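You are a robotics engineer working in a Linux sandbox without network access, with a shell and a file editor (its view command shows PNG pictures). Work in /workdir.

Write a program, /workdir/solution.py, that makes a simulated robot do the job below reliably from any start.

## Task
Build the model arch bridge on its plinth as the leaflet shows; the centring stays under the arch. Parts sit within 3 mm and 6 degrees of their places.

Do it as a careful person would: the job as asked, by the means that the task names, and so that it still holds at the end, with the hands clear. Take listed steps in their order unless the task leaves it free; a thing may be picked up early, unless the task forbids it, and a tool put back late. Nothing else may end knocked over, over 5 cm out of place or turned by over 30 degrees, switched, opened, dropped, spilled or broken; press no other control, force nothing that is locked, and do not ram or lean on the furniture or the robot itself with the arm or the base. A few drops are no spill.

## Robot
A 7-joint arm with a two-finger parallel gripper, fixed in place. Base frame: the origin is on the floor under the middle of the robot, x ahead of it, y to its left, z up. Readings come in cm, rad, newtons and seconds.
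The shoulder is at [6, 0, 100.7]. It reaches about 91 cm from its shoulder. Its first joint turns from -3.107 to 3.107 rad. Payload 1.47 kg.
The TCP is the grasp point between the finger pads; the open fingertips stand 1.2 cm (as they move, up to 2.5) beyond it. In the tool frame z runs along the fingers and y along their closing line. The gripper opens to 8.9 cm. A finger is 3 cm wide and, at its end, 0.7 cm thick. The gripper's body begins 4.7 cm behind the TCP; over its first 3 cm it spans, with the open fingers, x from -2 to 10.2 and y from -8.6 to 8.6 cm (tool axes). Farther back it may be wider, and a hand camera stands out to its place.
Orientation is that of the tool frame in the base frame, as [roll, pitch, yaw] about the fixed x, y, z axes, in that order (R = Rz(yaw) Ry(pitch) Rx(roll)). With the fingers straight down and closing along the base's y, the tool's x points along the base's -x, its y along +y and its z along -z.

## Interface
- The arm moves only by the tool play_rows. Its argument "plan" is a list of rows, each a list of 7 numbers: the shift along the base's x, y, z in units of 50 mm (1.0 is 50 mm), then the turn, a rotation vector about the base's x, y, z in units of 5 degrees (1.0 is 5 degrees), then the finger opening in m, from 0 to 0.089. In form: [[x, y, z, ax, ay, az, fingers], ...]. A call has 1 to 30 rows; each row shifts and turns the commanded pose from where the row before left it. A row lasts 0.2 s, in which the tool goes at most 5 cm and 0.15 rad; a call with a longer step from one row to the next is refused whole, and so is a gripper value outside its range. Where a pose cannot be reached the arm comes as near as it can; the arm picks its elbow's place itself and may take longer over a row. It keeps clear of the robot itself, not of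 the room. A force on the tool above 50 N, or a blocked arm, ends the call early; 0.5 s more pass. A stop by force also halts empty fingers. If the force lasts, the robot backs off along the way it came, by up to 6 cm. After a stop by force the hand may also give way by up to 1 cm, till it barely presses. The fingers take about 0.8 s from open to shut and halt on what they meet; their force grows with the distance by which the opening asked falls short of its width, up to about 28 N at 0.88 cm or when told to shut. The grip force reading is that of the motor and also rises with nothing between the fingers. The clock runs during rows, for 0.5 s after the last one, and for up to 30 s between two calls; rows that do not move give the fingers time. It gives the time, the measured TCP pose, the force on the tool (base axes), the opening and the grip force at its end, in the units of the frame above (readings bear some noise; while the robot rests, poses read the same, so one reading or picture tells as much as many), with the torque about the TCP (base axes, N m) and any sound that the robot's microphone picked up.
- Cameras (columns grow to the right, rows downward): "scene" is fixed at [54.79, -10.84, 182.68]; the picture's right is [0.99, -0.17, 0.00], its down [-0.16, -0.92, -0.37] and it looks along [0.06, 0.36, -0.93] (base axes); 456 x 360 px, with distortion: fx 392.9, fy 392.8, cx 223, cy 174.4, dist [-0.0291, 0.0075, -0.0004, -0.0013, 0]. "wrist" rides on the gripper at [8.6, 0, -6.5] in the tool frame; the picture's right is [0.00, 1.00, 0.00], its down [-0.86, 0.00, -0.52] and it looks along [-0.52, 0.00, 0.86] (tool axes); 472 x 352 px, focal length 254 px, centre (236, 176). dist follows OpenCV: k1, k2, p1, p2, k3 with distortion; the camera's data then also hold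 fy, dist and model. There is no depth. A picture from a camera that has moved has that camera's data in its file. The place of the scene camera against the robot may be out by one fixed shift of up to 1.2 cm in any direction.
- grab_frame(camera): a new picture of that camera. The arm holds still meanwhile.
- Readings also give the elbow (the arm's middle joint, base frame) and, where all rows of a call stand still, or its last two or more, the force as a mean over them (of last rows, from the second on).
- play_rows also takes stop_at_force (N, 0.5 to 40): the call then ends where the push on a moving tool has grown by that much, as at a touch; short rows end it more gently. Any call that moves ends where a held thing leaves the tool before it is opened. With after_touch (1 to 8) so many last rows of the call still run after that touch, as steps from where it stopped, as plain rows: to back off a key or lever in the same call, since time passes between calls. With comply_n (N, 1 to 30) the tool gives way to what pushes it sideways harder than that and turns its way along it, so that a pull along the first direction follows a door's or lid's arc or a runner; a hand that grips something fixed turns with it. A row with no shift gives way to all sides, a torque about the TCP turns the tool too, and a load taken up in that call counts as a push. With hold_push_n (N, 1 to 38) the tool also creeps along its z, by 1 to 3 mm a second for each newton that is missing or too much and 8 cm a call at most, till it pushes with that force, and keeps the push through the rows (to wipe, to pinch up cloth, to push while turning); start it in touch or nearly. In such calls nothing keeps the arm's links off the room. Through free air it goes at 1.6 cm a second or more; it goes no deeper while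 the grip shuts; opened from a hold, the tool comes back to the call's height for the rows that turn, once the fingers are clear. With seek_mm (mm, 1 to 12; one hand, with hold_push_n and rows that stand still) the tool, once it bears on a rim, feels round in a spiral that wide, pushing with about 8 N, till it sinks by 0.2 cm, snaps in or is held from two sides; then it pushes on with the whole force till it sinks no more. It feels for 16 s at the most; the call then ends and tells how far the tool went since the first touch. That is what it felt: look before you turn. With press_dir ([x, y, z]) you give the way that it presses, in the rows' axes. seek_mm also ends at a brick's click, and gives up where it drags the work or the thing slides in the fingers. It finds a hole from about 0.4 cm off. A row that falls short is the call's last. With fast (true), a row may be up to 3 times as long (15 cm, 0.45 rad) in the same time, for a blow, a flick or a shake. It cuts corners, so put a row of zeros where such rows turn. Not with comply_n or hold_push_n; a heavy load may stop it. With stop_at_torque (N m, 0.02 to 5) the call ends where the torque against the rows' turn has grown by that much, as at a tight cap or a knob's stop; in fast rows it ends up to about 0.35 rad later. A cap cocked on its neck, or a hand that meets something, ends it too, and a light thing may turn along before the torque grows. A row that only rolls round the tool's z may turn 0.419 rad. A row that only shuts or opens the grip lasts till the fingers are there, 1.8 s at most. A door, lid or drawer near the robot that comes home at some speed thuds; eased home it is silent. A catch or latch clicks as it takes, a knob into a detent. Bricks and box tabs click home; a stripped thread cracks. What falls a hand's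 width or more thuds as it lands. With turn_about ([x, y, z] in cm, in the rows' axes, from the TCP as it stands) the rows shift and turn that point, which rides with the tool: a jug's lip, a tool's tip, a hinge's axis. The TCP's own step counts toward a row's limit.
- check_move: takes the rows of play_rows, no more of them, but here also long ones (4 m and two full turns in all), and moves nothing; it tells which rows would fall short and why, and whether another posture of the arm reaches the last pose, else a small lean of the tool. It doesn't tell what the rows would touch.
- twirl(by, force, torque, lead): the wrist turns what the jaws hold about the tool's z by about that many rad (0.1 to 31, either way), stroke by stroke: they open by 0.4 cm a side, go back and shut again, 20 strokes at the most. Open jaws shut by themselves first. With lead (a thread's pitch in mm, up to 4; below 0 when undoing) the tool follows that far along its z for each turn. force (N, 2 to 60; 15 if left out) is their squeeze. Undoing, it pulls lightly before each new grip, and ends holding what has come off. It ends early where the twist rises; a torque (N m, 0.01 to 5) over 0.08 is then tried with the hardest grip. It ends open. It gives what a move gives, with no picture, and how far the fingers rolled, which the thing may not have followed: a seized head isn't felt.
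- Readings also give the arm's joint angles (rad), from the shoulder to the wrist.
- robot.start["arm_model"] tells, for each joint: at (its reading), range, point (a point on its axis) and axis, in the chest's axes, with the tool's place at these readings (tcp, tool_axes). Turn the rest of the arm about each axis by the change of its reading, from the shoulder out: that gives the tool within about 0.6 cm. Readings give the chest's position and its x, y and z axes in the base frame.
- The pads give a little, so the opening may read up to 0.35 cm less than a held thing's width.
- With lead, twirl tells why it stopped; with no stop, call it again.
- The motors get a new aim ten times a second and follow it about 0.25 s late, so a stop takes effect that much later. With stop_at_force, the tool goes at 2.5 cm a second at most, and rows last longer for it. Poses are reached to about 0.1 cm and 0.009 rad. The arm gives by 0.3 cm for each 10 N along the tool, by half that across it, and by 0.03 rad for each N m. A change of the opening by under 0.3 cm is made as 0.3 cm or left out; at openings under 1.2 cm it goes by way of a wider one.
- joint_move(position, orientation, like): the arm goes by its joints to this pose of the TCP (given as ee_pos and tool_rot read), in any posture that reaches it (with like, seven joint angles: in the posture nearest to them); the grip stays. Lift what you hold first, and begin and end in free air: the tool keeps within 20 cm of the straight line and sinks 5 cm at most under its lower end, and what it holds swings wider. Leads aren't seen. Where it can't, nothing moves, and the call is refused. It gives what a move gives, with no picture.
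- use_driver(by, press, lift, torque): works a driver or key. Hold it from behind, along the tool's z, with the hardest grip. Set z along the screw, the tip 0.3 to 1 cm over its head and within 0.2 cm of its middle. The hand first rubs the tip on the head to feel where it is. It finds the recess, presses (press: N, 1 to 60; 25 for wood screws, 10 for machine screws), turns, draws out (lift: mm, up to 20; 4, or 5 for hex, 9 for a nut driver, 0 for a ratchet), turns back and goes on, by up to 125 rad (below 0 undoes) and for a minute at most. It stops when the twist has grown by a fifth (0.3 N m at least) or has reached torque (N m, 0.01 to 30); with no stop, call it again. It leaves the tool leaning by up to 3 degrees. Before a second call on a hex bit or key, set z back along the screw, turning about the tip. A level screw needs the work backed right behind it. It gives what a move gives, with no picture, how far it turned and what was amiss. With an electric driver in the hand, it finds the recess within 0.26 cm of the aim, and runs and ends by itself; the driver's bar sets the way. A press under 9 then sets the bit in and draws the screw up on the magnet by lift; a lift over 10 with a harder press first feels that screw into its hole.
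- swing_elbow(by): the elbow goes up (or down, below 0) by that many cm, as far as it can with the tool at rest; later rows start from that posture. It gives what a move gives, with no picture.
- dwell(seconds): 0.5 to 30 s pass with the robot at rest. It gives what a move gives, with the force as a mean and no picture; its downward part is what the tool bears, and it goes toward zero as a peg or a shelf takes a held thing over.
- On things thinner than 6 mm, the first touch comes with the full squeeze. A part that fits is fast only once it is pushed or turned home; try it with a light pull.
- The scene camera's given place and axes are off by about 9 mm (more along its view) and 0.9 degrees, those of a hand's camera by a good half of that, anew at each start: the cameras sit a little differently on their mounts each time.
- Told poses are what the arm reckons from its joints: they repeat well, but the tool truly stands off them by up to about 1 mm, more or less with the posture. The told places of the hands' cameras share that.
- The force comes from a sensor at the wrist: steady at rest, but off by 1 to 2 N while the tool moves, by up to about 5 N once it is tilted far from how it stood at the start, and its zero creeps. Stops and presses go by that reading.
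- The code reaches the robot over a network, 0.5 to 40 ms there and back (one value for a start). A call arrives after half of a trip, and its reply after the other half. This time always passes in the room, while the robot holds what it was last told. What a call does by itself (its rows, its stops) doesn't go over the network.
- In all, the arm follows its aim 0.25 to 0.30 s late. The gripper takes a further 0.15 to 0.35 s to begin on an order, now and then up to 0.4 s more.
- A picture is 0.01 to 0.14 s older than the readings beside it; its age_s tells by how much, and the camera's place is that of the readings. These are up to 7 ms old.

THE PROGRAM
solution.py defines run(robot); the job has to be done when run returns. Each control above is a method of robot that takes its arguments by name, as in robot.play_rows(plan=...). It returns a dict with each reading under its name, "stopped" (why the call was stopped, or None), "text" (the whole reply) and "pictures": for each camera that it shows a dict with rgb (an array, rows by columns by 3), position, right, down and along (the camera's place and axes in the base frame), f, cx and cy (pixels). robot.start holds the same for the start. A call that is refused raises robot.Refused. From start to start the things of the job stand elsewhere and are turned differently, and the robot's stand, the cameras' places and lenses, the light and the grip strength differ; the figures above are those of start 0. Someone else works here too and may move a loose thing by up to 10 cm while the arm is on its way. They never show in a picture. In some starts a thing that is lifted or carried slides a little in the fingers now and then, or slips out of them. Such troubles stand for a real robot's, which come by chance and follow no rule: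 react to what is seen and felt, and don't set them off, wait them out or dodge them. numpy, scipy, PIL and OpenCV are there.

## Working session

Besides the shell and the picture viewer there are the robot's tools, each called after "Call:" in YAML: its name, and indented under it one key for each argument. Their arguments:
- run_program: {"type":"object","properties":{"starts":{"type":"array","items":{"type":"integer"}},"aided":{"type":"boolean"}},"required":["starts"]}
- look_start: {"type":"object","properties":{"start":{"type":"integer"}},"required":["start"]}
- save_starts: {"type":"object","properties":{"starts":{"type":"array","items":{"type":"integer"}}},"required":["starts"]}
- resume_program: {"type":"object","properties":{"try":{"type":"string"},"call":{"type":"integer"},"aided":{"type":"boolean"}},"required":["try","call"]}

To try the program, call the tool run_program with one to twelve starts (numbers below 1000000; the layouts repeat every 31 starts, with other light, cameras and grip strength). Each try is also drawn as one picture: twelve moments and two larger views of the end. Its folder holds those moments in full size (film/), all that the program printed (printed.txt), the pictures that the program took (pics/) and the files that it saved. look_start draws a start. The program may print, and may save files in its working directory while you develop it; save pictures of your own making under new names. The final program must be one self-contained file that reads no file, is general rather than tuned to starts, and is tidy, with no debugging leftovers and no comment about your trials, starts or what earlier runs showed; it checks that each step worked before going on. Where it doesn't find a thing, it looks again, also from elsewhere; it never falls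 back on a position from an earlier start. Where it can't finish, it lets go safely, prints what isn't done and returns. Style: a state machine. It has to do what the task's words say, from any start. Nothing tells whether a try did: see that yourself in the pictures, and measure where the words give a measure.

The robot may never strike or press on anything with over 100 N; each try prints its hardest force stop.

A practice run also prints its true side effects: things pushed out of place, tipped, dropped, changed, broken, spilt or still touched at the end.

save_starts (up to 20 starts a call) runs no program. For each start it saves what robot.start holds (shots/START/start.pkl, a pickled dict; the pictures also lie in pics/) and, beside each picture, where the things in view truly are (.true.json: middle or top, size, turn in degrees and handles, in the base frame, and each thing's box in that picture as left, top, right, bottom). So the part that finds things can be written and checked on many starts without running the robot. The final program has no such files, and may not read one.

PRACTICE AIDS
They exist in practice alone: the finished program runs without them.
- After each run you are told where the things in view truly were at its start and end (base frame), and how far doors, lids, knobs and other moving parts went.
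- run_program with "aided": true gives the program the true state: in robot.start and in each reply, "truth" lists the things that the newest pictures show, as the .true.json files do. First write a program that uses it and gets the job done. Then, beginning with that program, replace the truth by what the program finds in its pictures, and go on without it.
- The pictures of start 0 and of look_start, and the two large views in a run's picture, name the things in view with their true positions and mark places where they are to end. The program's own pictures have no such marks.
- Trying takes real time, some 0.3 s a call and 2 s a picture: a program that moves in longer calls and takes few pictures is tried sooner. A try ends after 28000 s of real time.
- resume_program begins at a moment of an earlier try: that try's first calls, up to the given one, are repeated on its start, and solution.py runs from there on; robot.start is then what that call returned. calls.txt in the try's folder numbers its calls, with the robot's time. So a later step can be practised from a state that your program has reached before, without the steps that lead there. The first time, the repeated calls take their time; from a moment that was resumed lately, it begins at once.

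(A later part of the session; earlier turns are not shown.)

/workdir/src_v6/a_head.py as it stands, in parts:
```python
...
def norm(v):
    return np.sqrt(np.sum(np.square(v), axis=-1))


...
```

Call:
run_program:
  starts: [500001,500002,500003,500004,500005,500006,500007,500008,500009,500010,500011,500012]
  aided: false

```text
start 500001: the program ran to its end; ended at 651 s after 377 calls; force stops 0; side effects: none; picture: runs/021_start500001/film.png
truly, at the start (base frame, cm): bridge pier middle [48.6, 52.8, 86.8], turned -170.0 degrees; bridge pier middle [87.2, 11.9, 86.8], turned -169.0 degrees; arch centring middle [41.2, 42.2, 84.7], turned -51.0 degrees; arch stone middle [31.8, 36.8, 82.9], turned -51.0 degrees; arch stone middle [38.0, 31.7, 82.9], turned -21.0 degrees; arch stone middle [66.8, 1.8, 82.9], turned -42.0 degrees; arch stone middle [87.4, -0.9, 82.2], turned 55.0 degrees; keystone middle [72.5, -1.7, 83.1], turned -161.0 degrees; roadway middle [52.0, 15.9, 82.4], turned -44.0 degrees
truly, at the end (base frame, cm): bridge pier middle [68.2, 17.9, 88.0], turned -45.0 degrees; bridge pier middle [54.0, 32.1, 88.0], turned 135.0 degrees; arch centring middle [61.1, 25.1, 85.9], turned 135.0 degrees; arch stone middle [56.5, 29.6, 87.6], turned 135.0 degrees; arch stone middle [58.6, 27.5, 89.7], turned -45.0 degrees; arch stone middle [63.6, 22.5, 89.6], turned 135.0 degrees; arch stone middle [65.7, 20.5, 87.5], turned -45.0 degrees; keystone middle [61.1, 25.1, 90.6], turned -45.0 degrees; roadway middle [61.2, 24.9, 93.4], turned -45.0 degrees; model board middle [59.0, 23.0, 80.7], turned -45.0 degrees; bridge plinth middle [61.1, 25.0, 82.3], turned -45.0 degrees; bridge leaflet middle [76.7, 40.6, 93.3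], turned -45.0 degrees
truly, parts that move: label printer print key slides from 0 (shut) to 3 (open) mm: -0 at the start, -0 to -0 on the way, -0 at the end
The bridge stands.

start 500002: the program ran to its end; ended at 666 s after 379 calls; force stops 0; side effects: none; picture: runs/021_start500002/film.png
truly, at the start (base frame, cm): bridge pier middle [41.9, 50.1, 86.8], turned 137.0 degrees; bridge pier middle [85.9, 14.2, 86.1], turned -160.0 degrees; arch centring middle [34.3, 40.0, 84.7], turned -42.0 degrees; arch stone middle [24.7, 36.8, 82.9], turned -51.0 degrees; arch stone middle [32.7, 29.6, 82.9], turned -62.0 degrees; arch stone middle [67.7, 10.7, 82.9], turned -152.0 degrees; arch stone middle [70.6, -0.5, 82.9], turned 171.0 degrees; keystone middle [78.6, 3.6, 83.1], turned 130.0 degrees; roadway middle [44.9, 15.9, 82.4], turned -44.0 degrees
truly, at the end (base frame, cm): bridge pier middle [61.2, 18.0, 88.0], turned -45.0 degrees; bridge pier middle [47.0, 32.2, 88.0], turned 135.0 degrees; arch centring middle [54.2, 25.1, 85.9], turned 135.0 degrees; arch stone middle [58.7, 20.5, 87.6], turned -45.0 degrees; arch stone middle [49.7, 29.7, 87.5], turned 135.0 degrees; arch stone middle [51.7, 27.7, 89.6], turned 135.0 degrees; arch stone middle [56.7, 22.6, 89.7], turned -45.0 degrees; keystone middle [54.2, 25.2, 90.6], turned 135.0 degrees; roadway middle [54.1, 25.1, 93.4], turned 134.0 degrees; bridge plinth middle [54.1, 25.1, 82.3], turned -45.0 degrees; model board middle [52.0, 23.0, 80.7], turned -45.0 degrees; bridge leaflet middle [69.6, 40.6, 93.3], turned -45.0 degrees
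truly, parts that move: label printer print key slides from 0 (shut) to 3 (open) mm: -0 at the start, -0 to -0 on the way, -0 at the end; eyelet press lever turns from 0 (shut) to 48 (open) degrees: -0 at the start, -0 to -0 on the way, -0 at the end
The bridge stands.

start 500003: the program ran to its end; ended at 672 s after 394 calls; force stops 0; side effects: none; picture: runs/021_start500003/film.png
truly, at the start (base frame, cm): bridge pier middle [42.1, 52.5, 86.8], turned 119.0 degrees; bridge pier middle [80.3, 14.1, 86.8], turned -98.0 degrees; arch centring middle [32.8, 48.5, 84.7], turned -28.0 degrees; arch stone middle [24.7, 43.8, 82.9], turned -51.0 degrees; arch stone middle [30.8, 37.8, 82.9], turned -48.0 degrees; arch stone middle [59.8, 8.8, 82.9], turned -42.0 degrees; arch stone middle [63.8, 2.0, 82.9], turned 101.0 degrees; keystone middle [65.5, 15.3, 83.1], turned 43.0 degrees; roadway middle [44.9, 23.0, 82.4], turned -44.0 degrees; bridge plinth middle [54.1, 32.2, 82.3], turned -45.0 degrees; model board middle [52.0, 30.1, 80.7], turned -45.0 degrees; bridge leaflet middle [69.6, 47.7, 93.3], turned -45.0 degrees
truly, at the end (base frame, cm): bridge pier middle [47.0, 39.2, 88.0], turned 135.0 degrees; bridge pier middle [61.2, 25.0, 88.0], turned -45.0 degrees; arch centring middle [54.1, 32.2, 85.9], turned -45.0 degrees; arch stone middle [51.6, 34.7, 89.7], turned 135.0 degrees; arch stone middle [58.7, 27.6, 87.5], turned -45.0 degrees; arch stone middle [49.6, 36.8, 87.5], turned -45.0 degrees; arch stone middle [56.6, 29.6, 89.6], turned -45.0 degrees; keystone middle [54.1, 32.1, 90.6], turned -45.0 degrees; roadway middle [54.1, 32.1, 93.4], turned 135.0 degrees; model board middle [52.0, 30.1, 80.7], turned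 -45.0 degrees; bridge plinth middle [54.1, 32.1, 82.3], turned -45.0 degrees; bridge leaflet middle [69.6, 47.7, 93.3], turned -45.0 degrees
truly, parts that move: label printer print key slides from 0 (shut) to 3 (open) mm: -0 at the start, -0 to -0 on the way, -0 at the end
line_up: the arm was stopped (the held thing left the tool; the commanded pose is now the measured one)
The bridge stands.

start 500004: the program ran to its end; ended at 641 s after 374 calls; force stops 0; side effects: none; picture: runs/021_start500004/film.png
truly, at the start (base frame, cm): bridge pier middle [40.4, 46.1, 86.8], turned -110.0 degrees; bridge pier middle [86.5, 9.4, 86.8], turned -71.0 degrees; arch centring middle [34.6, 38.4, 84.7], turned 142.0 degrees; arch stone middle [29.3, 33.7, 82.9], turned 139.0 degrees; arch stone middle [34.6, 25.1, 82.9], turned -95.0 degrees; arch stone middle [62.8, -4.2, 82.9], turned 62.0 degrees; arch stone middle [77.1, -13.0, 81.8], turned -55.0 degrees; keystone middle [69.6, 3.8, 83.1], turned -15.0 degrees; roadway middle [48.4, 12.4, 82.4], turned -44.0 degrees; model board middle [55.5, 19.4, 80.7], turned -45.0 degrees; bridge plinth middle [57.6, 21.6, 82.3], turned -45.0 degrees
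truly, at the end (base frame, cm): bridge pier middle [50.5, 28.7, 88.0], turned 135.0 degrees; bridge pier middle [64.6, 14.4, 88.0], turned -45.0 degrees; arch centring middle [57.6, 21.5, 85.9], turned -45.0 degrees; arch stone middle [62.1, 17.0, 87.5], turned 135.0 degrees; arch stone middle [60.1, 19.0, 89.7], turned -45.0 degrees; arch stone middle [55.1, 24.1, 89.6], turned 135.0 degrees; arch stone middle [53.0, 26.1, 87.5], turned 135.0 degrees; keystone middle [57.6, 21.5, 90.6], turned -45.0 degrees; roadway middle [57.5, 21.6, 93.4], turned 135.0 degrees; bridge plinth middle [57.5, 21.5, 82.3], turned -45.0 degrees; model board middle [55.5, 19.4, 80.7], turned -45.0 degrees; bridge leaflet middle [73.2, 37.1, 93.3], turned -45.0 degrees
truly, parts that move: label printer print key slides from 0 (shut) to 3 (open) mm: -0 at the start, -0 to -0 on the way, -0 at the end
approach: a part is no longer where it was
The bridge stands.

start 500005: the program ran to its end; ended at 816 s after 443 calls; force stops 0; side effects: none; picture: runs/021_start500005/film.png
truly, at the start (base frame, cm): bridge pier middle [44.8, 40.5, 86.8], turned 76.0 degrees; bridge pier middle [91.8, 15.3, 82.2], turned 123.0 degrees; arch centring middle [35.9, 37.0, 84.7], turned 124.0 degrees; arch stone middle [26.2, 30.3, 82.9], turned 24.0 degrees; arch stone middle [32.5, 24.9, 82.9], turned -50.0 degrees; arch stone middle [63.4, 1.7, 82.9], turned 7.0 degrees; arch stone middle [74.9, -10.8, 82.4], turned -95.0 degrees; keystone middle [84.1, -4.4, 81.8], turned -59.0 degrees; roadway middle [48.4, 12.4, 82.4], turned -44.0 degrees
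truly, at the end (base frame, cm): bridge pier middle [64.7, 14.3, 88.0], turned -46.0 degrees; bridge pier middle [50.7, 28.7, 88.0], turned 135.0 degrees; arch centring middle [57.8, 21.5, 85.9], turned 134.0 degrees; arch stone middle [53.2, 26.1, 87.5], turned -45.0 degrees; arch stone middle [62.3, 16.9, 87.6], turned -46.0 degrees; arch stone middle [60.3, 19.0, 89.7], turned -46.0 degrees; arch stone middle [55.3, 24.1, 89.6], turned 135.0 degrees; keystone middle [57.8, 21.5, 90.6], turned 134.0 degrees; roadway middle [57.7, 21.6, 93.4], turned -46.0 degrees; model board middle [55.5, 19.4, 80.7], turned -45.0 degrees; bridge plinth middle [57.7, 21.5, 82.3], turned -46.0 degrees; bridge leaflet middle [73.6, 37.6, 93.3], turned -45.0 degrees
truly, parts that move: label printer print key slides from 0 (shut) to 3 (open) mm: -0 at the start, -0 to -0 on the way, -0 at the end
put_aside: no free way for the arm
put_aside: no free way for the arm
put_aside: no free way for the arm
put_aside: no free way for the arm
put_aside: no free way for the arm
The bridge stands.

start 500006: the program ran to its end; ended at 669 s after 403 calls; force stops 0; side effects: none; picture: runs/021_start500006/film.png
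truly, at the start (base frame, cm): bridge pier middle [40.4, 46.0, 86.8], turned -1.0 degrees; bridge pier middle [84.3, 6.2, 86.8], turned -83.0 degrees; arch centring middle [37.8, 36.4, 84.7], turned -42.0 degrees; arch stone middle [29.7, 33.4, 82.9], turned 154.0 degrees; arch stone middle [34.0, 23.3, 82.9], turned 91.0 degrees; arch stone middle [69.4, 2.3, 82.9], turned -47.0 degrees; arch stone middle [66.8, -10.0, 82.9], turned -117.0 degrees; keystone middle [78.7, -2.9, 83.1], turned 149.0 degrees; roadway middle [48.4, 12.4, 82.4], turned -44.0 degrees; model board middle [55.5, 19.4, 80.7], turned -45.0 degrees; bridge plinth middle [57.6, 21.6, 82.3], turned -45.0 degrees
truly, at the end (base frame, cm): bridge pier middle [50.5, 28.6, 88.0], turned 135.0 degrees; bridge pier middle [64.6, 14.4, 88.0], turned -45.0 degrees; arch centring middle [57.6, 21.5, 85.9], turned 135.0 degrees; arch stone middle [62.1, 16.9, 87.5], turned 135.0 degrees; arch stone middle [60.0, 18.9, 89.7], turned 135.0 degrees; arch stone middle [55.1, 24.1, 89.6], turned -45.0 degrees; arch stone middle [53.0, 26.1, 87.5], turned -45.0 degrees; keystone middle [57.6, 21.5, 90.6], turned 135.0 degrees; roadway middle [57.5, 21.5, 93.4], turned 135.0 degrees; model board middle [55.5, 19.4, 80.7], turned -45.0 degrees; bridge plinth middle [57.6, 21.5, 82.3], turned -45.0 degrees; bridge leaflet middle [73.2, 37.1, 93.3], turned -45.0 degrees
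truly, parts that move: label printer print key slides from 0 (shut) to 3 (open) mm: -0 at the start, -0 to -0 on the way, -0 at the end
The bridge stands.

start 500007: the program ran to its end; ended at 638 s after 374 calls; force stops 0; side effects: none; picture: runs/021_start500007/film.png
truly, at the start (base frame, cm): bridge pier middle [41.2, 55.4, 86.8], turned -35.0 degrees; bridge pier middle [85.8, 9.6, 86.8], turned 31.0 degrees; arch centring middle [37.8, 43.5, 84.7], turned -42.0 degrees; arch stone middle [28.3, 40.3, 82.9], turned -51.0 degrees; arch stone middle [35.9, 31.7, 82.9], turned 56.0 degrees; arch stone middle [77.2, 5.9, 82.9], turned 111.0 degrees; arch stone middle [71.8, -4.9, 82.9], turned -55.0 degrees; keystone middle [70.9, 13.0, 83.1], turned -68.0 degrees; roadway middle [48.4, 19.4, 82.4], turned -44.0 degrees; bridge plinth middle [57.6, 28.6, 82.3], turned -45.0 degrees; model board middle [55.5, 26.5, 80.7], turned -45.0 degrees; bridge leaflet middle [73.2, 44.2, 93.3], turned -45.0 degrees
truly, at the end (base frame, cm): bridge pier middle [64.7, 21.5, 88.0], turned -45.0 degrees; bridge pier middle [50.6, 35.8, 88.0], turned 135.0 degrees; arch centring middle [57.7, 28.7, 85.9], turned 134.0 degrees; arch stone middle [62.2, 24.1, 87.5], turned -45.0 degrees; arch stone middle [55.2, 31.3, 89.6], turned 135.0 degrees; arch stone middle [53.1, 33.3, 87.6], turned -45.0 degrees; arch stone middle [60.2, 26.1, 89.7], turned 134.0 degrees; keystone middle [57.6, 28.7, 90.6], turned 135.0 degrees; roadway middle [57.6, 28.7, 93.4], turned 135.0 degrees; model board middle [55.5, 26.5, 80.7], turned -45.0 degrees; bridge plinth middle [57.7, 28.7, 82.3], turned -45.0 degrees; bridge leaflet middle [73.2, 44.2,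 93.3], turned -45.0 degrees
truly, parts that move: label printer print key slides from 0 (shut) to 3 (open) mm: -0 at the start, -0 to -0 on the way, -0 at the end; label printer z key slides from 0 (shut) to 3 (open) mm: -0 at the start, -0 to -0 on the way, -0 at the end
approach: a part is no longer where it was
The bridge stands.

start 500008: the program ran to its end; ended at 614 s after 353 calls; force stops 0; side effects: none; picture: runs/021_start500008/film.png
truly, at the start (base frame, cm): bridge pier middle [43.9, 52.3, 86.8], turned -116.0 degrees; bridge pier middle [74.7, 19.7, 86.8], turned 169.0 degrees; arch centring middle [31.1, 48.1, 84.7], turned 144.0 degrees; arch stone middle [23.8, 40.2, 82.9], turned 59.0 degrees; arch stone middle [29.5, 36.3, 82.9], turned -25.0 degrees; arch stone middle [59.8, 8.8, 82.9], turned -42.0 degrees; arch stone middle [70.8, -5.0, 81.8], turned -101.0 degrees; keystone middle [73.5, 8.9, 83.1], turned -74.0 degrees; roadway middle [44.9, 23.0, 82.4], turned -44.0 degrees; model board middle [52.0, 30.1, 80.7], turned -45.0 degrees; bridge plinth middle [54.1, 32.2, 82.3], turned -45.0 degrees
truly, at the end (base frame, cm): bridge pier middle [61.2, 25.1, 88.0], turned -45.0 degrees; bridge pier middle [47.1, 39.3, 88.0], turned 135.0 degrees; arch centring middle [54.1, 32.2, 85.9], turned 135.0 degrees; arch stone middle [58.7, 27.6, 87.5], turned 135.0 degrees; arch stone middle [51.7, 34.8, 89.7], turned 135.0 degrees; arch stone middle [56.7, 29.8, 89.6], turned 135.0 degrees; arch stone middle [49.6, 36.9, 87.5], turned 135.0 degrees; keystone middle [54.2, 32.2, 90.6], turned 134.0 degrees; roadway middle [54.1, 32.3, 93.4], turned -45.0 degrees; model board middle [52.0, 30.1, 80.7],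 turned -45.0 degrees; bridge plinth middle [54.1, 32.2, 82.3], turned -45.0 degrees; bridge leaflet middle [69.6, 47.7, 93.3], turned -45.0 degrees
The bridge stands.

start 500009: the program ran to its end; ended at 649 s after 387 calls; force stops 0; side effects: none; picture: runs/021_start500009/film.png
truly, at the start (base frame, cm): bridge pier middle [43.1, 53.2, 86.8], turned -114.0 degrees; bridge pier middle [86.8, 4.4, 86.8], turned 43.0 degrees; arch centring middle [37.8, 36.4, 84.7], turned -42.0 degrees; arch stone middle [29.6, 34.9, 82.9], turned 174.0 degrees; arch stone middle [34.3, 27.2, 82.9], turned -48.0 degrees; arch stone middle [60.3, -3.5, 82.9], turned 72.0 degrees; arch stone middle [66.7, -8.3, 82.9], turned -73.0 degrees; keystone middle [76.0, -3.5, 83.1], turned 131.0 degrees; roadway middle [48.4, 12.4, 82.4], turned -44.0 degrees; bridge plinth middle [57.6, 21.6, 82.3], turned -45.0 degrees; model board middle [55.5, 19.4, 80.7], turned -45.0 degrees; bridge leaflet middle [73.2, 37.1, 93.3], turned -45.0 degrees
truly, at the end (base frame, cm): bridge pier middle [64.9, 14.5, 88.0], turned -45.0 degrees; bridge pier middle [50.6, 28.7, 88.0], turned 135.0 degrees; arch centring middle [57.8, 21.6, 85.9], turned 135.0 degrees; arch stone middle [62.4, 17.0, 87.5], turned 135.0 degrees; arch stone middle [60.3, 19.1, 89.7], turned -45.0 degrees; arch stone middle [55.3, 24.1, 89.6], turned 135.0 degrees; arch stone middle [53.3, 26.2, 87.5], turned -45.0 degrees; keystone middle [57.9, 21.6, 90.6], turned 135.0 degrees; roadway middle [57.8, 21.7, 93.4], turned 135.0 degrees; model board middle [55.5, 19.4, 80.7], turned -45.0 degrees; bridge plinth middle [57.8, 21.6, 82.3], turned -45.0 degrees; bridge leaflet middle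 [73.2, 37.1, 93.3], turned -45.0 degrees
truly, parts that move: label printer print key slides from 0 (shut) to 3 (open) mm: -0 at the start, -0 to -0 on the way, -0 at the end; label printer z key slides from 0 (shut) to 3 (open) mm: -0 at the start, -0 to -0 on the way, -0 at the end
approach: a part is no longer where it was
The bridge stands.

start 500010: the program ran to its end; ended at 642 s after 380 calls; force stops 0; side effects: none; picture: runs/021_start500010/film.png
truly, at the start (base frame, cm): bridge pier middle [46.3, 41.8, 86.8], turned -8.0 degrees; bridge pier middle [78.9, 7.9, 86.8], turned 124.0 degrees; arch centring middle [37.8, 36.4, 84.7], turned -42.0 degrees; arch stone middle [28.3, 33.2, 82.9], turned -51.0 degrees; arch stone middle [31.7, 27.5, 82.9], turned -137.0 degrees; arch stone middle [78.4, -2.8, 82.9], turned 149.0 degrees; arch stone middle [72.9, -7.6, 82.9], turned -71.0 degrees; keystone middle [67.1, -3.0, 83.1], turned -112.0 degrees; roadway middle [48.4, 12.4, 82.4], turned -44.0 degrees
truly, at the end (base frame, cm): bridge pier middle [50.5, 28.7, 88.0], turned 135.0 degrees; bridge pier middle [64.6, 14.4, 88.0], turned -45.0 degrees; arch centring middle [57.5, 21.6, 85.9], turned 135.0 degrees; arch stone middle [53.0, 26.2, 87.5], turned 135.0 degrees; arch stone middle [62.1, 17.0, 87.5], turned -46.0 degrees; arch stone middle [60.1, 19.0, 89.6], turned 134.0 degrees; arch stone middle [55.1, 24.1, 89.7], turned -45.0 degrees; keystone middle [57.6, 21.5, 90.6], turned -46.0 degrees; roadway middle [57.5, 21.6, 93.4], turned 135.0 degrees; model board middle [55.5, 19.4, 80.7], turned -45.0 degrees; bridge plinth middle [57.5, 21.5, 82.3], turned -45.0 degrees; bridge leaflet middle [73.2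, 37.1, 93.3], turned -45.0 degrees
truly, parts that move: label printer print key slides from 0 (shut) to 3 (open) mm: -0 at the start, -0 to -0 on the way, -0 at the end
approach: a part is no longer where it was
The bridge stands.

start 500011: the program ran to its end; ended at 769 s after 486 calls; force stops 0; side effects: none; picture: runs/021_start500011/film.png
truly, at the start (base frame, cm): bridge pier middle [45.6, 48.2, 86.8], turned 32.0 degrees; bridge pier middle [85.1, 4.5, 86.8], turned 172.0 degrees; arch centring middle [37.8, 36.4, 84.7], turned -42.0 degrees; arch stone middle [31.2, 32.7, 82.9], turned 118.0 degrees; arch stone middle [34.3, 27.2, 82.9], turned -48.0 degrees; arch stone middle [61.2, -0.1, 82.9], turned 113.0 degrees; arch stone middle [76.2, -7.0, 82.9], turned -175.0 degrees; keystone middle [69.9, 1.9, 83.1], turned 148.0 degrees; roadway middle [48.4, 12.4, 82.4], turned -44.0 degrees; model board middle [55.5, 19.4, 80.7], turned -45.0 degrees
truly, at the end (base frame, cm): bridge pier middle [50.5, 28.7, 88.0], turned 135.0 degrees; bridge pier middle [64.7, 14.4, 88.0], turned -45.0 degrees; arch centring middle [57.6, 21.5, 85.9], turned 135.0 degrees; arch stone middle [53.0, 26.1, 87.5], turned -45.0 degrees; arch stone middle [60.1, 19.0, 89.6], turned -45.0 degrees; arch stone middle [55.1, 24.1, 89.6], turned -45.0 degrees; arch stone middle [62.2, 16.9, 87.6], turned 135.0 degrees; keystone middle [57.6, 21.5, 90.6], turned 135.0 degrees; roadway middle [57.5, 21.6, 93.4], turned -45.0 degrees; model board middle [55.5, 19.4, 80.7], turned -45.0 degrees; bridge plinth middle [57.6, 21.5, 82.3], turned -45.0 degrees; bridge leaflet middle [73.2, 37.1, 93.3], turned -45.0 degrees
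truly, parts that move: label printer print key slides from 0 (shut) to 3 (open) mm: -0 at the start, -0 to -0 on the way, -0 at the end
lower: the arch stone doesn't go into its place
The bridge stands.

start 500012: the program ran to its end; ended at 709 s after 414 calls; force stops 0; side effects: none; picture: runs/021_start500012/film.png
truly, at the start (base frame, cm): bridge pier middle [41.9, 59.9, 86.8], turned 104.0 degrees; bridge pier middle [86.3, 11.7, 86.8], turned 82.0 degrees; arch centring middle [35.9, 48.5, 84.7], turned 15.0 degrees; arch stone middle [28.3, 40.3, 82.9], turned -51.0 degrees; arch stone middle [33.4, 31.8, 82.9], turned -143.0 degrees; arch stone middle [78.3, 4.9, 82.9], turned 139.0 degrees; arch stone middle [74.2, -6.6, 81.8], turned 123.0 degrees; keystone middle [62.8, 3.1, 83.1], turned -119.0 degrees; roadway middle [48.4, 19.4, 82.4], turned -44.0 degrees; model board middle [55.5, 26.5, 80.7], turned -45.0 degrees; bridge plinth middle [57.6, 28.6, 82.3], turned -45.0 degrees
truly, at the end (base frame, cm): bridge pier middle [64.6, 21.4, 88.0], turned -46.0 degrees; bridge pier middle [50.5, 35.7, 88.0], turned 134.0 degrees; arch centring middle [57.6, 28.5, 85.9], turned -46.0 degrees; arch stone middle [62.1, 23.9, 87.6], turned -46.0 degrees; arch stone middle [60.1, 26.0, 89.7], turned -46.0 degrees; arch stone middle [55.1, 31.1, 89.6], turned -46.0 degrees; arch stone middle [53.0, 33.0, 87.5], turned -46.0 degrees; keystone middle [57.6, 28.5, 90.6], turned 134.0 degrees; roadway middle [57.5, 28.4, 93.4], turned -45.0 degrees; model board middle [55.5, 26.5, 80.7], turned -45.0 degrees; bridge plinth middle [57.5, 28.5, 82.3], turned -46.0 degrees; bridge leaflet middle [73.2, 44.2, 93.3], turned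 -45.0 degrees
truly, parts that move: label printer print key slides from 0 (shut) to 3 (open) mm: -0 at the start, -0 to -0 on the way, -0 at the end; label printer z key slides from 0 (shut) to 3 (open) mm: -0 at the start, -0 to -0 on the way, -0 at the end
The bridge stands.
```

```bash
cd /workdir; ls runs/021_start500005 runs/021_start500005/film; ls runs/021_start500005/pics | head -5; grep -rl "truly" runs/021_start500005 | head; cat > judge.py <<'E'
# end states typed from the replies: plinth xy yaw | piers | centring | stones | keystone | roadway
import numpy as np,sys,re
def judge(line):
    name,rest=line.split(':'); v=[np.array([float(x) for x in p.split()]) for p in rest.split('|')]
    pl=v[0]; a=np.radians(pl[2]); R=np.array([[np.cos(a),np.sin(a),0],[-np.sin(a),np.cos(a),0],[0,0,1]])
    want=np.array([(s*x,0,z) for x,z in((10,88.0),(0,85.9),(6.48,87.53),(3.56,89.65),(0,90.6),(0,93.4)) for s in(-1,1)])
    P=np.concatenate(v[1:]).reshape(-1,3); L=(P-[pl[0],pl[1],0])@R.T
    e=np.linalg.norm(L[:,None]-want,axis=2); print(name,len(P),'parts, distinct places',len(set(e.argmin(1))),'worst mm',round(10*e.min(1).max(),1))
for l in open(sys.argv[1]):
    if l.strip(): judge(l)
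E
cat > ends021.txt <<'E'
500001: 61.1 25.0 -45 | 68.2 17.9 88.0 54.0 32.1 88.0 61.1 25.1 85.9 56.5 29.6 87.6 58.6 27.5 89.7 63.6 22.5 89.6 65.7 20.5 87.5 61.1 25.1 90.6 61.2 24.9 93.4
500002: 54.1 25.1 -45 | 61.2 18.0 88.0 47.0 32.2 88.0 54.2 25.1 85.9 58.7 20.5 87.6 49.7 29.7 87.5 51.7 27.7 89.6 56.7 22.6 89.7 54.2 25.2 90.6 54.1 25.1 93.4
500003: 54.1 32.1 -45 | 47.0 39.2 88.0 61.2 25.0 88.0 54.1 32.2 85.9 51.6 34.7 89.7 58.7 27.6 87.5 49.6 36.8 87.5 56.6 29.6 89.6 54.1 32.1 90.6 54.1 32.1 93.4
500004: 57.5 21.5 -45 | 50.5 28.7 88.0 64.6 14.4 88.0 57.6 21.5 85.9 62.1 17.0 87.5 60.1 19.0 89.7 55.1 24.1 89.6 53.0 26.1 87.5 57.6 21.5 90.6 57.5 21.6 93.4
500005: 57.7 21.5 -45.5 | 64.7 14.3 88.0 50.7 28.7 88.0 57.8 21.5 85.9 53.2 26.1 87.5 62.3 16.9 87.6 60.3 19.0 89.7 55.3 24.1 89.6 57.8 21.5 90.6 57.7 21.6 93.4
500006: 57.6 21.5 -45 | 50.5 28.6 88.0 64.6 14.4 88.0 57.6 21.5 85.9 62.1 16.9 87.5 60.0 18.9 89.7 55.1 24.1 89.6 53.0 26.1 87.5 57.6 21.5 90.6 57.5 21.5 93.4
500007: 57.7 28.7 -45 | 64.7 21.5 88.0 50.6 35.8 88.0 57.7 28.7 85.9 62.2 24.1 87.5 55.2 31.3 89.6 53.1 33.3 87.6 60.2 26.1 89.7 57.6 28.7 90.6 57.6 28.7 93.4
500008: 54.1 32.2 -45 | 61.2 25.1 88.0 47.1 39.3 88.0 54.1 32.2 85.9 58.7 27.6 87.5 51.7 34.8 89.7 56.7 29.8 89.6 49.6 36.9 87.5 54.2 32.2 90.6 54.1 32.3 93.4
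500009: 57.8 21.6 -45 | 64.9 14.5 88.0 50.6 28.7 88.0 57.8 21.6 85.9 62.4 17.0 87.5 60.3 19.1 89.7 55.3 24.1 89.6 53.3 26.2 87.5 57.9 21.6 90.6 57.8 21.7 93.4
500010: 57.5 21.5 -45 | 50.5 28.7 88.0 64.6 14.4 88.0 57.5 21.6 85.9 53.0 26.2 87.5 62.1 17.0 87.5 60.1 19.0 89.6 55.1 24.1 89.7 57.6 21.5 90.6 57.5 21.6 93.4
500011: 57.6 21.5 -45 | 50.5 28.7 88.0 64.7 14.4 88.0 57.6 21.5 85.9 53.0 26.1 87.5 60.1 19.0 89.6 55.1 24.1 89.6 62.2 16.9 87.6 57.6 21.5 90.6 57.5 21.6 93.4
500012: 57.5 28.5 -45.5 | 64.6 21.4 88.0 50.5 35.7 88.0 57.6 28.5 85.9 62.1 23.9 87.6 60.1 26.0 89.7 55.1 31.1 89.6 53.0 33.0 87.5 57.6 28.5 90.6 57.5 28.4 93.4
E
python judge.py ends021.txt; sed -n 60,135p runs/021_start500005/calls.txt | cut -c1-200
```

```text
runs/021_start500005:
calls.txt
film
film.png
pics
printed.txt
solution.py

runs/021_start500005/film:
00_0s.png
01_23s.png
02_54s.png
03_112s.png
04_155s.png
05_204s.png
06_264s.png
07_326s.png
08_411s.png
09_542s.png
10_671s.png
11_816s.png
000_scene.json
000_scene.png
000_wrist.json
000_wrist.png
004_wrist.json
runs/021_start500005/solution.py
500001 9 parts, distinct places 9 worst mm 1.4
500002 9 parts, distinct places 9 worst mm 1.9
500003 9 parts, distinct places 9 worst mm 1.5
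500004 9 parts, distinct places 9 worst mm 1.5
500005 9 parts, distinct places 9 worst mm 1.2
500006 9 parts, distinct places 9 worst mm 1.5
500007 9 parts, distinct places 9 worst mm 1.5
500008 9 parts, distinct places 9 worst mm 1.5
500009 9 parts, distinct places 9 worst mm 1.3
500010 9 parts, distinct places 9 worst mm 1.5
500011 9 parts, distinct places 9 worst mm 1.4
500012 9 parts, distinct places 9 worst mm 1.3
60 115.7 s play_rows
61 117.1 s play_rows
62 120.6 s play_rows
63 121.6 s play_rows
64 122.9 s play_rows
65 125.5 s play_rows
66 127.3 s play_rows
67 128.8 s play_rows
68 130.2 s play_rows
69 131.6 s play_rows
70 134.2 s play_rows
71 135.9 s joint_move
72 137.0 s dwell
73 137.0 s grab_frame
74 139.3 s joint_move
75 140.3 s dwell
76 140.4 s grab_frame
77 155.5 s play_rows
78 158.9 s joint_move
79 160.9 s joint_move
80 161.9 s dwell
81 162.0 s grab_frame
82 165.4 s play_rows
83 166.5 s dwell
84 166.5 s grab_frame
85 170.1 s play_rows
86 171.7 s play_rows
87 173.2 s play_rows
88 174.2 s dwell
89 174.3 s grab_frame
90 182.3 s dwell
91 188.1 s play_rows
92 196.6 s dwell
93 204.5 s dwell
94 213.2 s dwell
95 222.4 s dwell
96 230.5 s joint_move
97 232.2 s joint_move
98 236.3 s play_rows
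99 237.9 s play_rows
100 240.5 s play_rows
101 245.3 s joint_move
102 246.3 s dwell
103 246.4 s grab_frame
104 247.9 s joint_move
105 248.9 s dwell
106 249.0 s grab_frame
107 256.5 s play_rows
108 260.1 s joint_move
109 261.1 s dwell
110 261.1 s grab_frame
111 263.6 s play_rows
112 264.6 s dwell
113 264.6 s grab_frame
114 268.2 s play_rows
115 269.8 s play_rows
116 271.4 s play_rows
117 272.4 s dwell
118 272.4 s grab_frame
119 274.8 s joint_move
120 276.2 s joint_move
121 277.9 s joint_move
122 279.9 s joint_move
123 281.9 s joint_move
124 283.4 s joint_move
125 284.5 s dwell
126 284.5 s grab_frame
127 286.9 s play_rows
128 288.0 s dwell
129 288.0 s grab_frame
130 288.9 s play_rows
131 289.9 s dwell
132 291.3 s play_rows
133 292.7 s play_rows
134 295.5 s play_rows
135 296.4 s play_rows
```

View /workdir/runs/021_start500005/film.png

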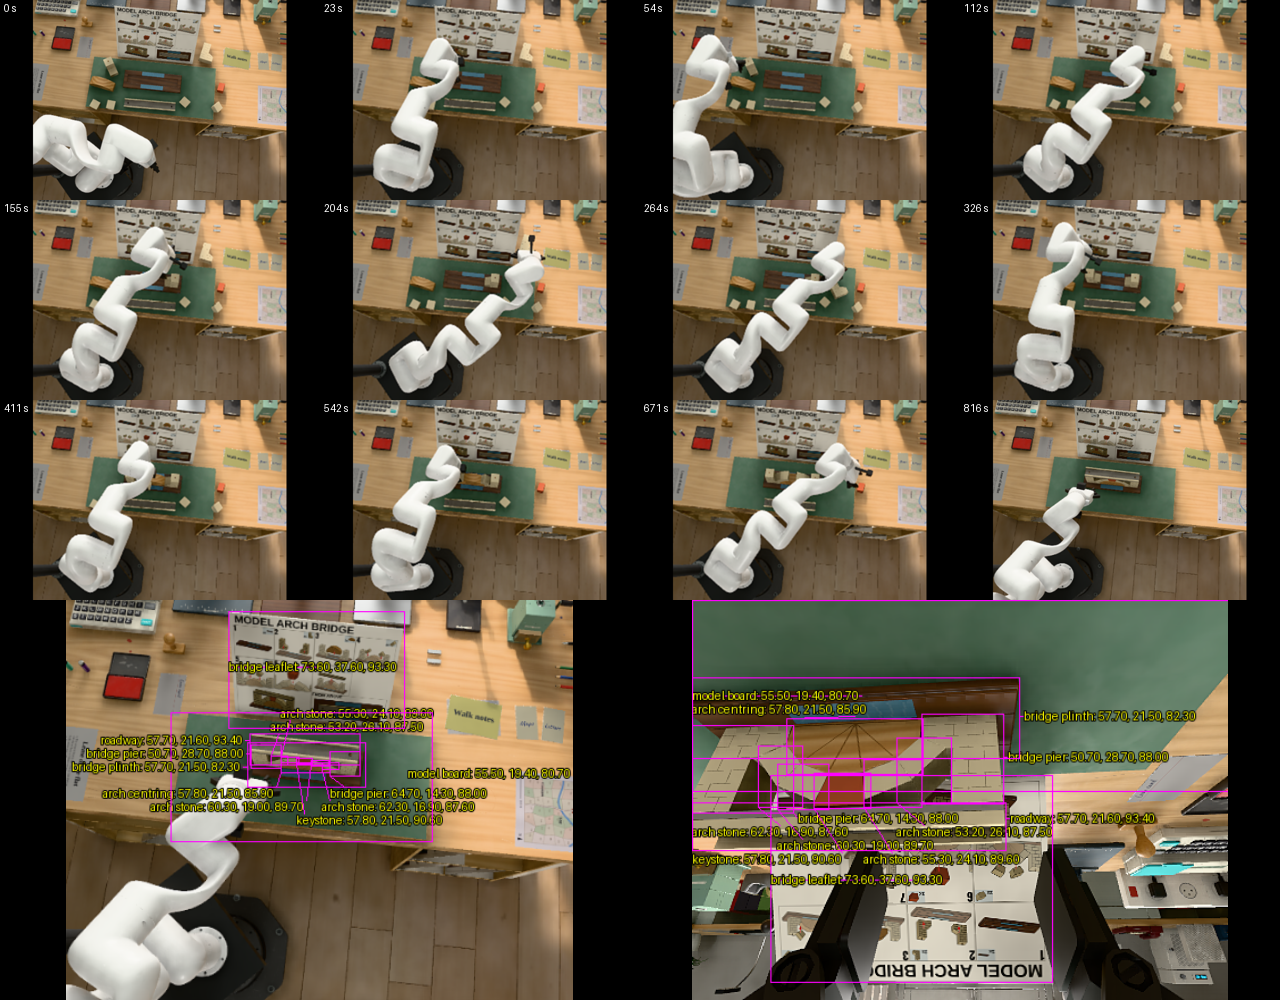

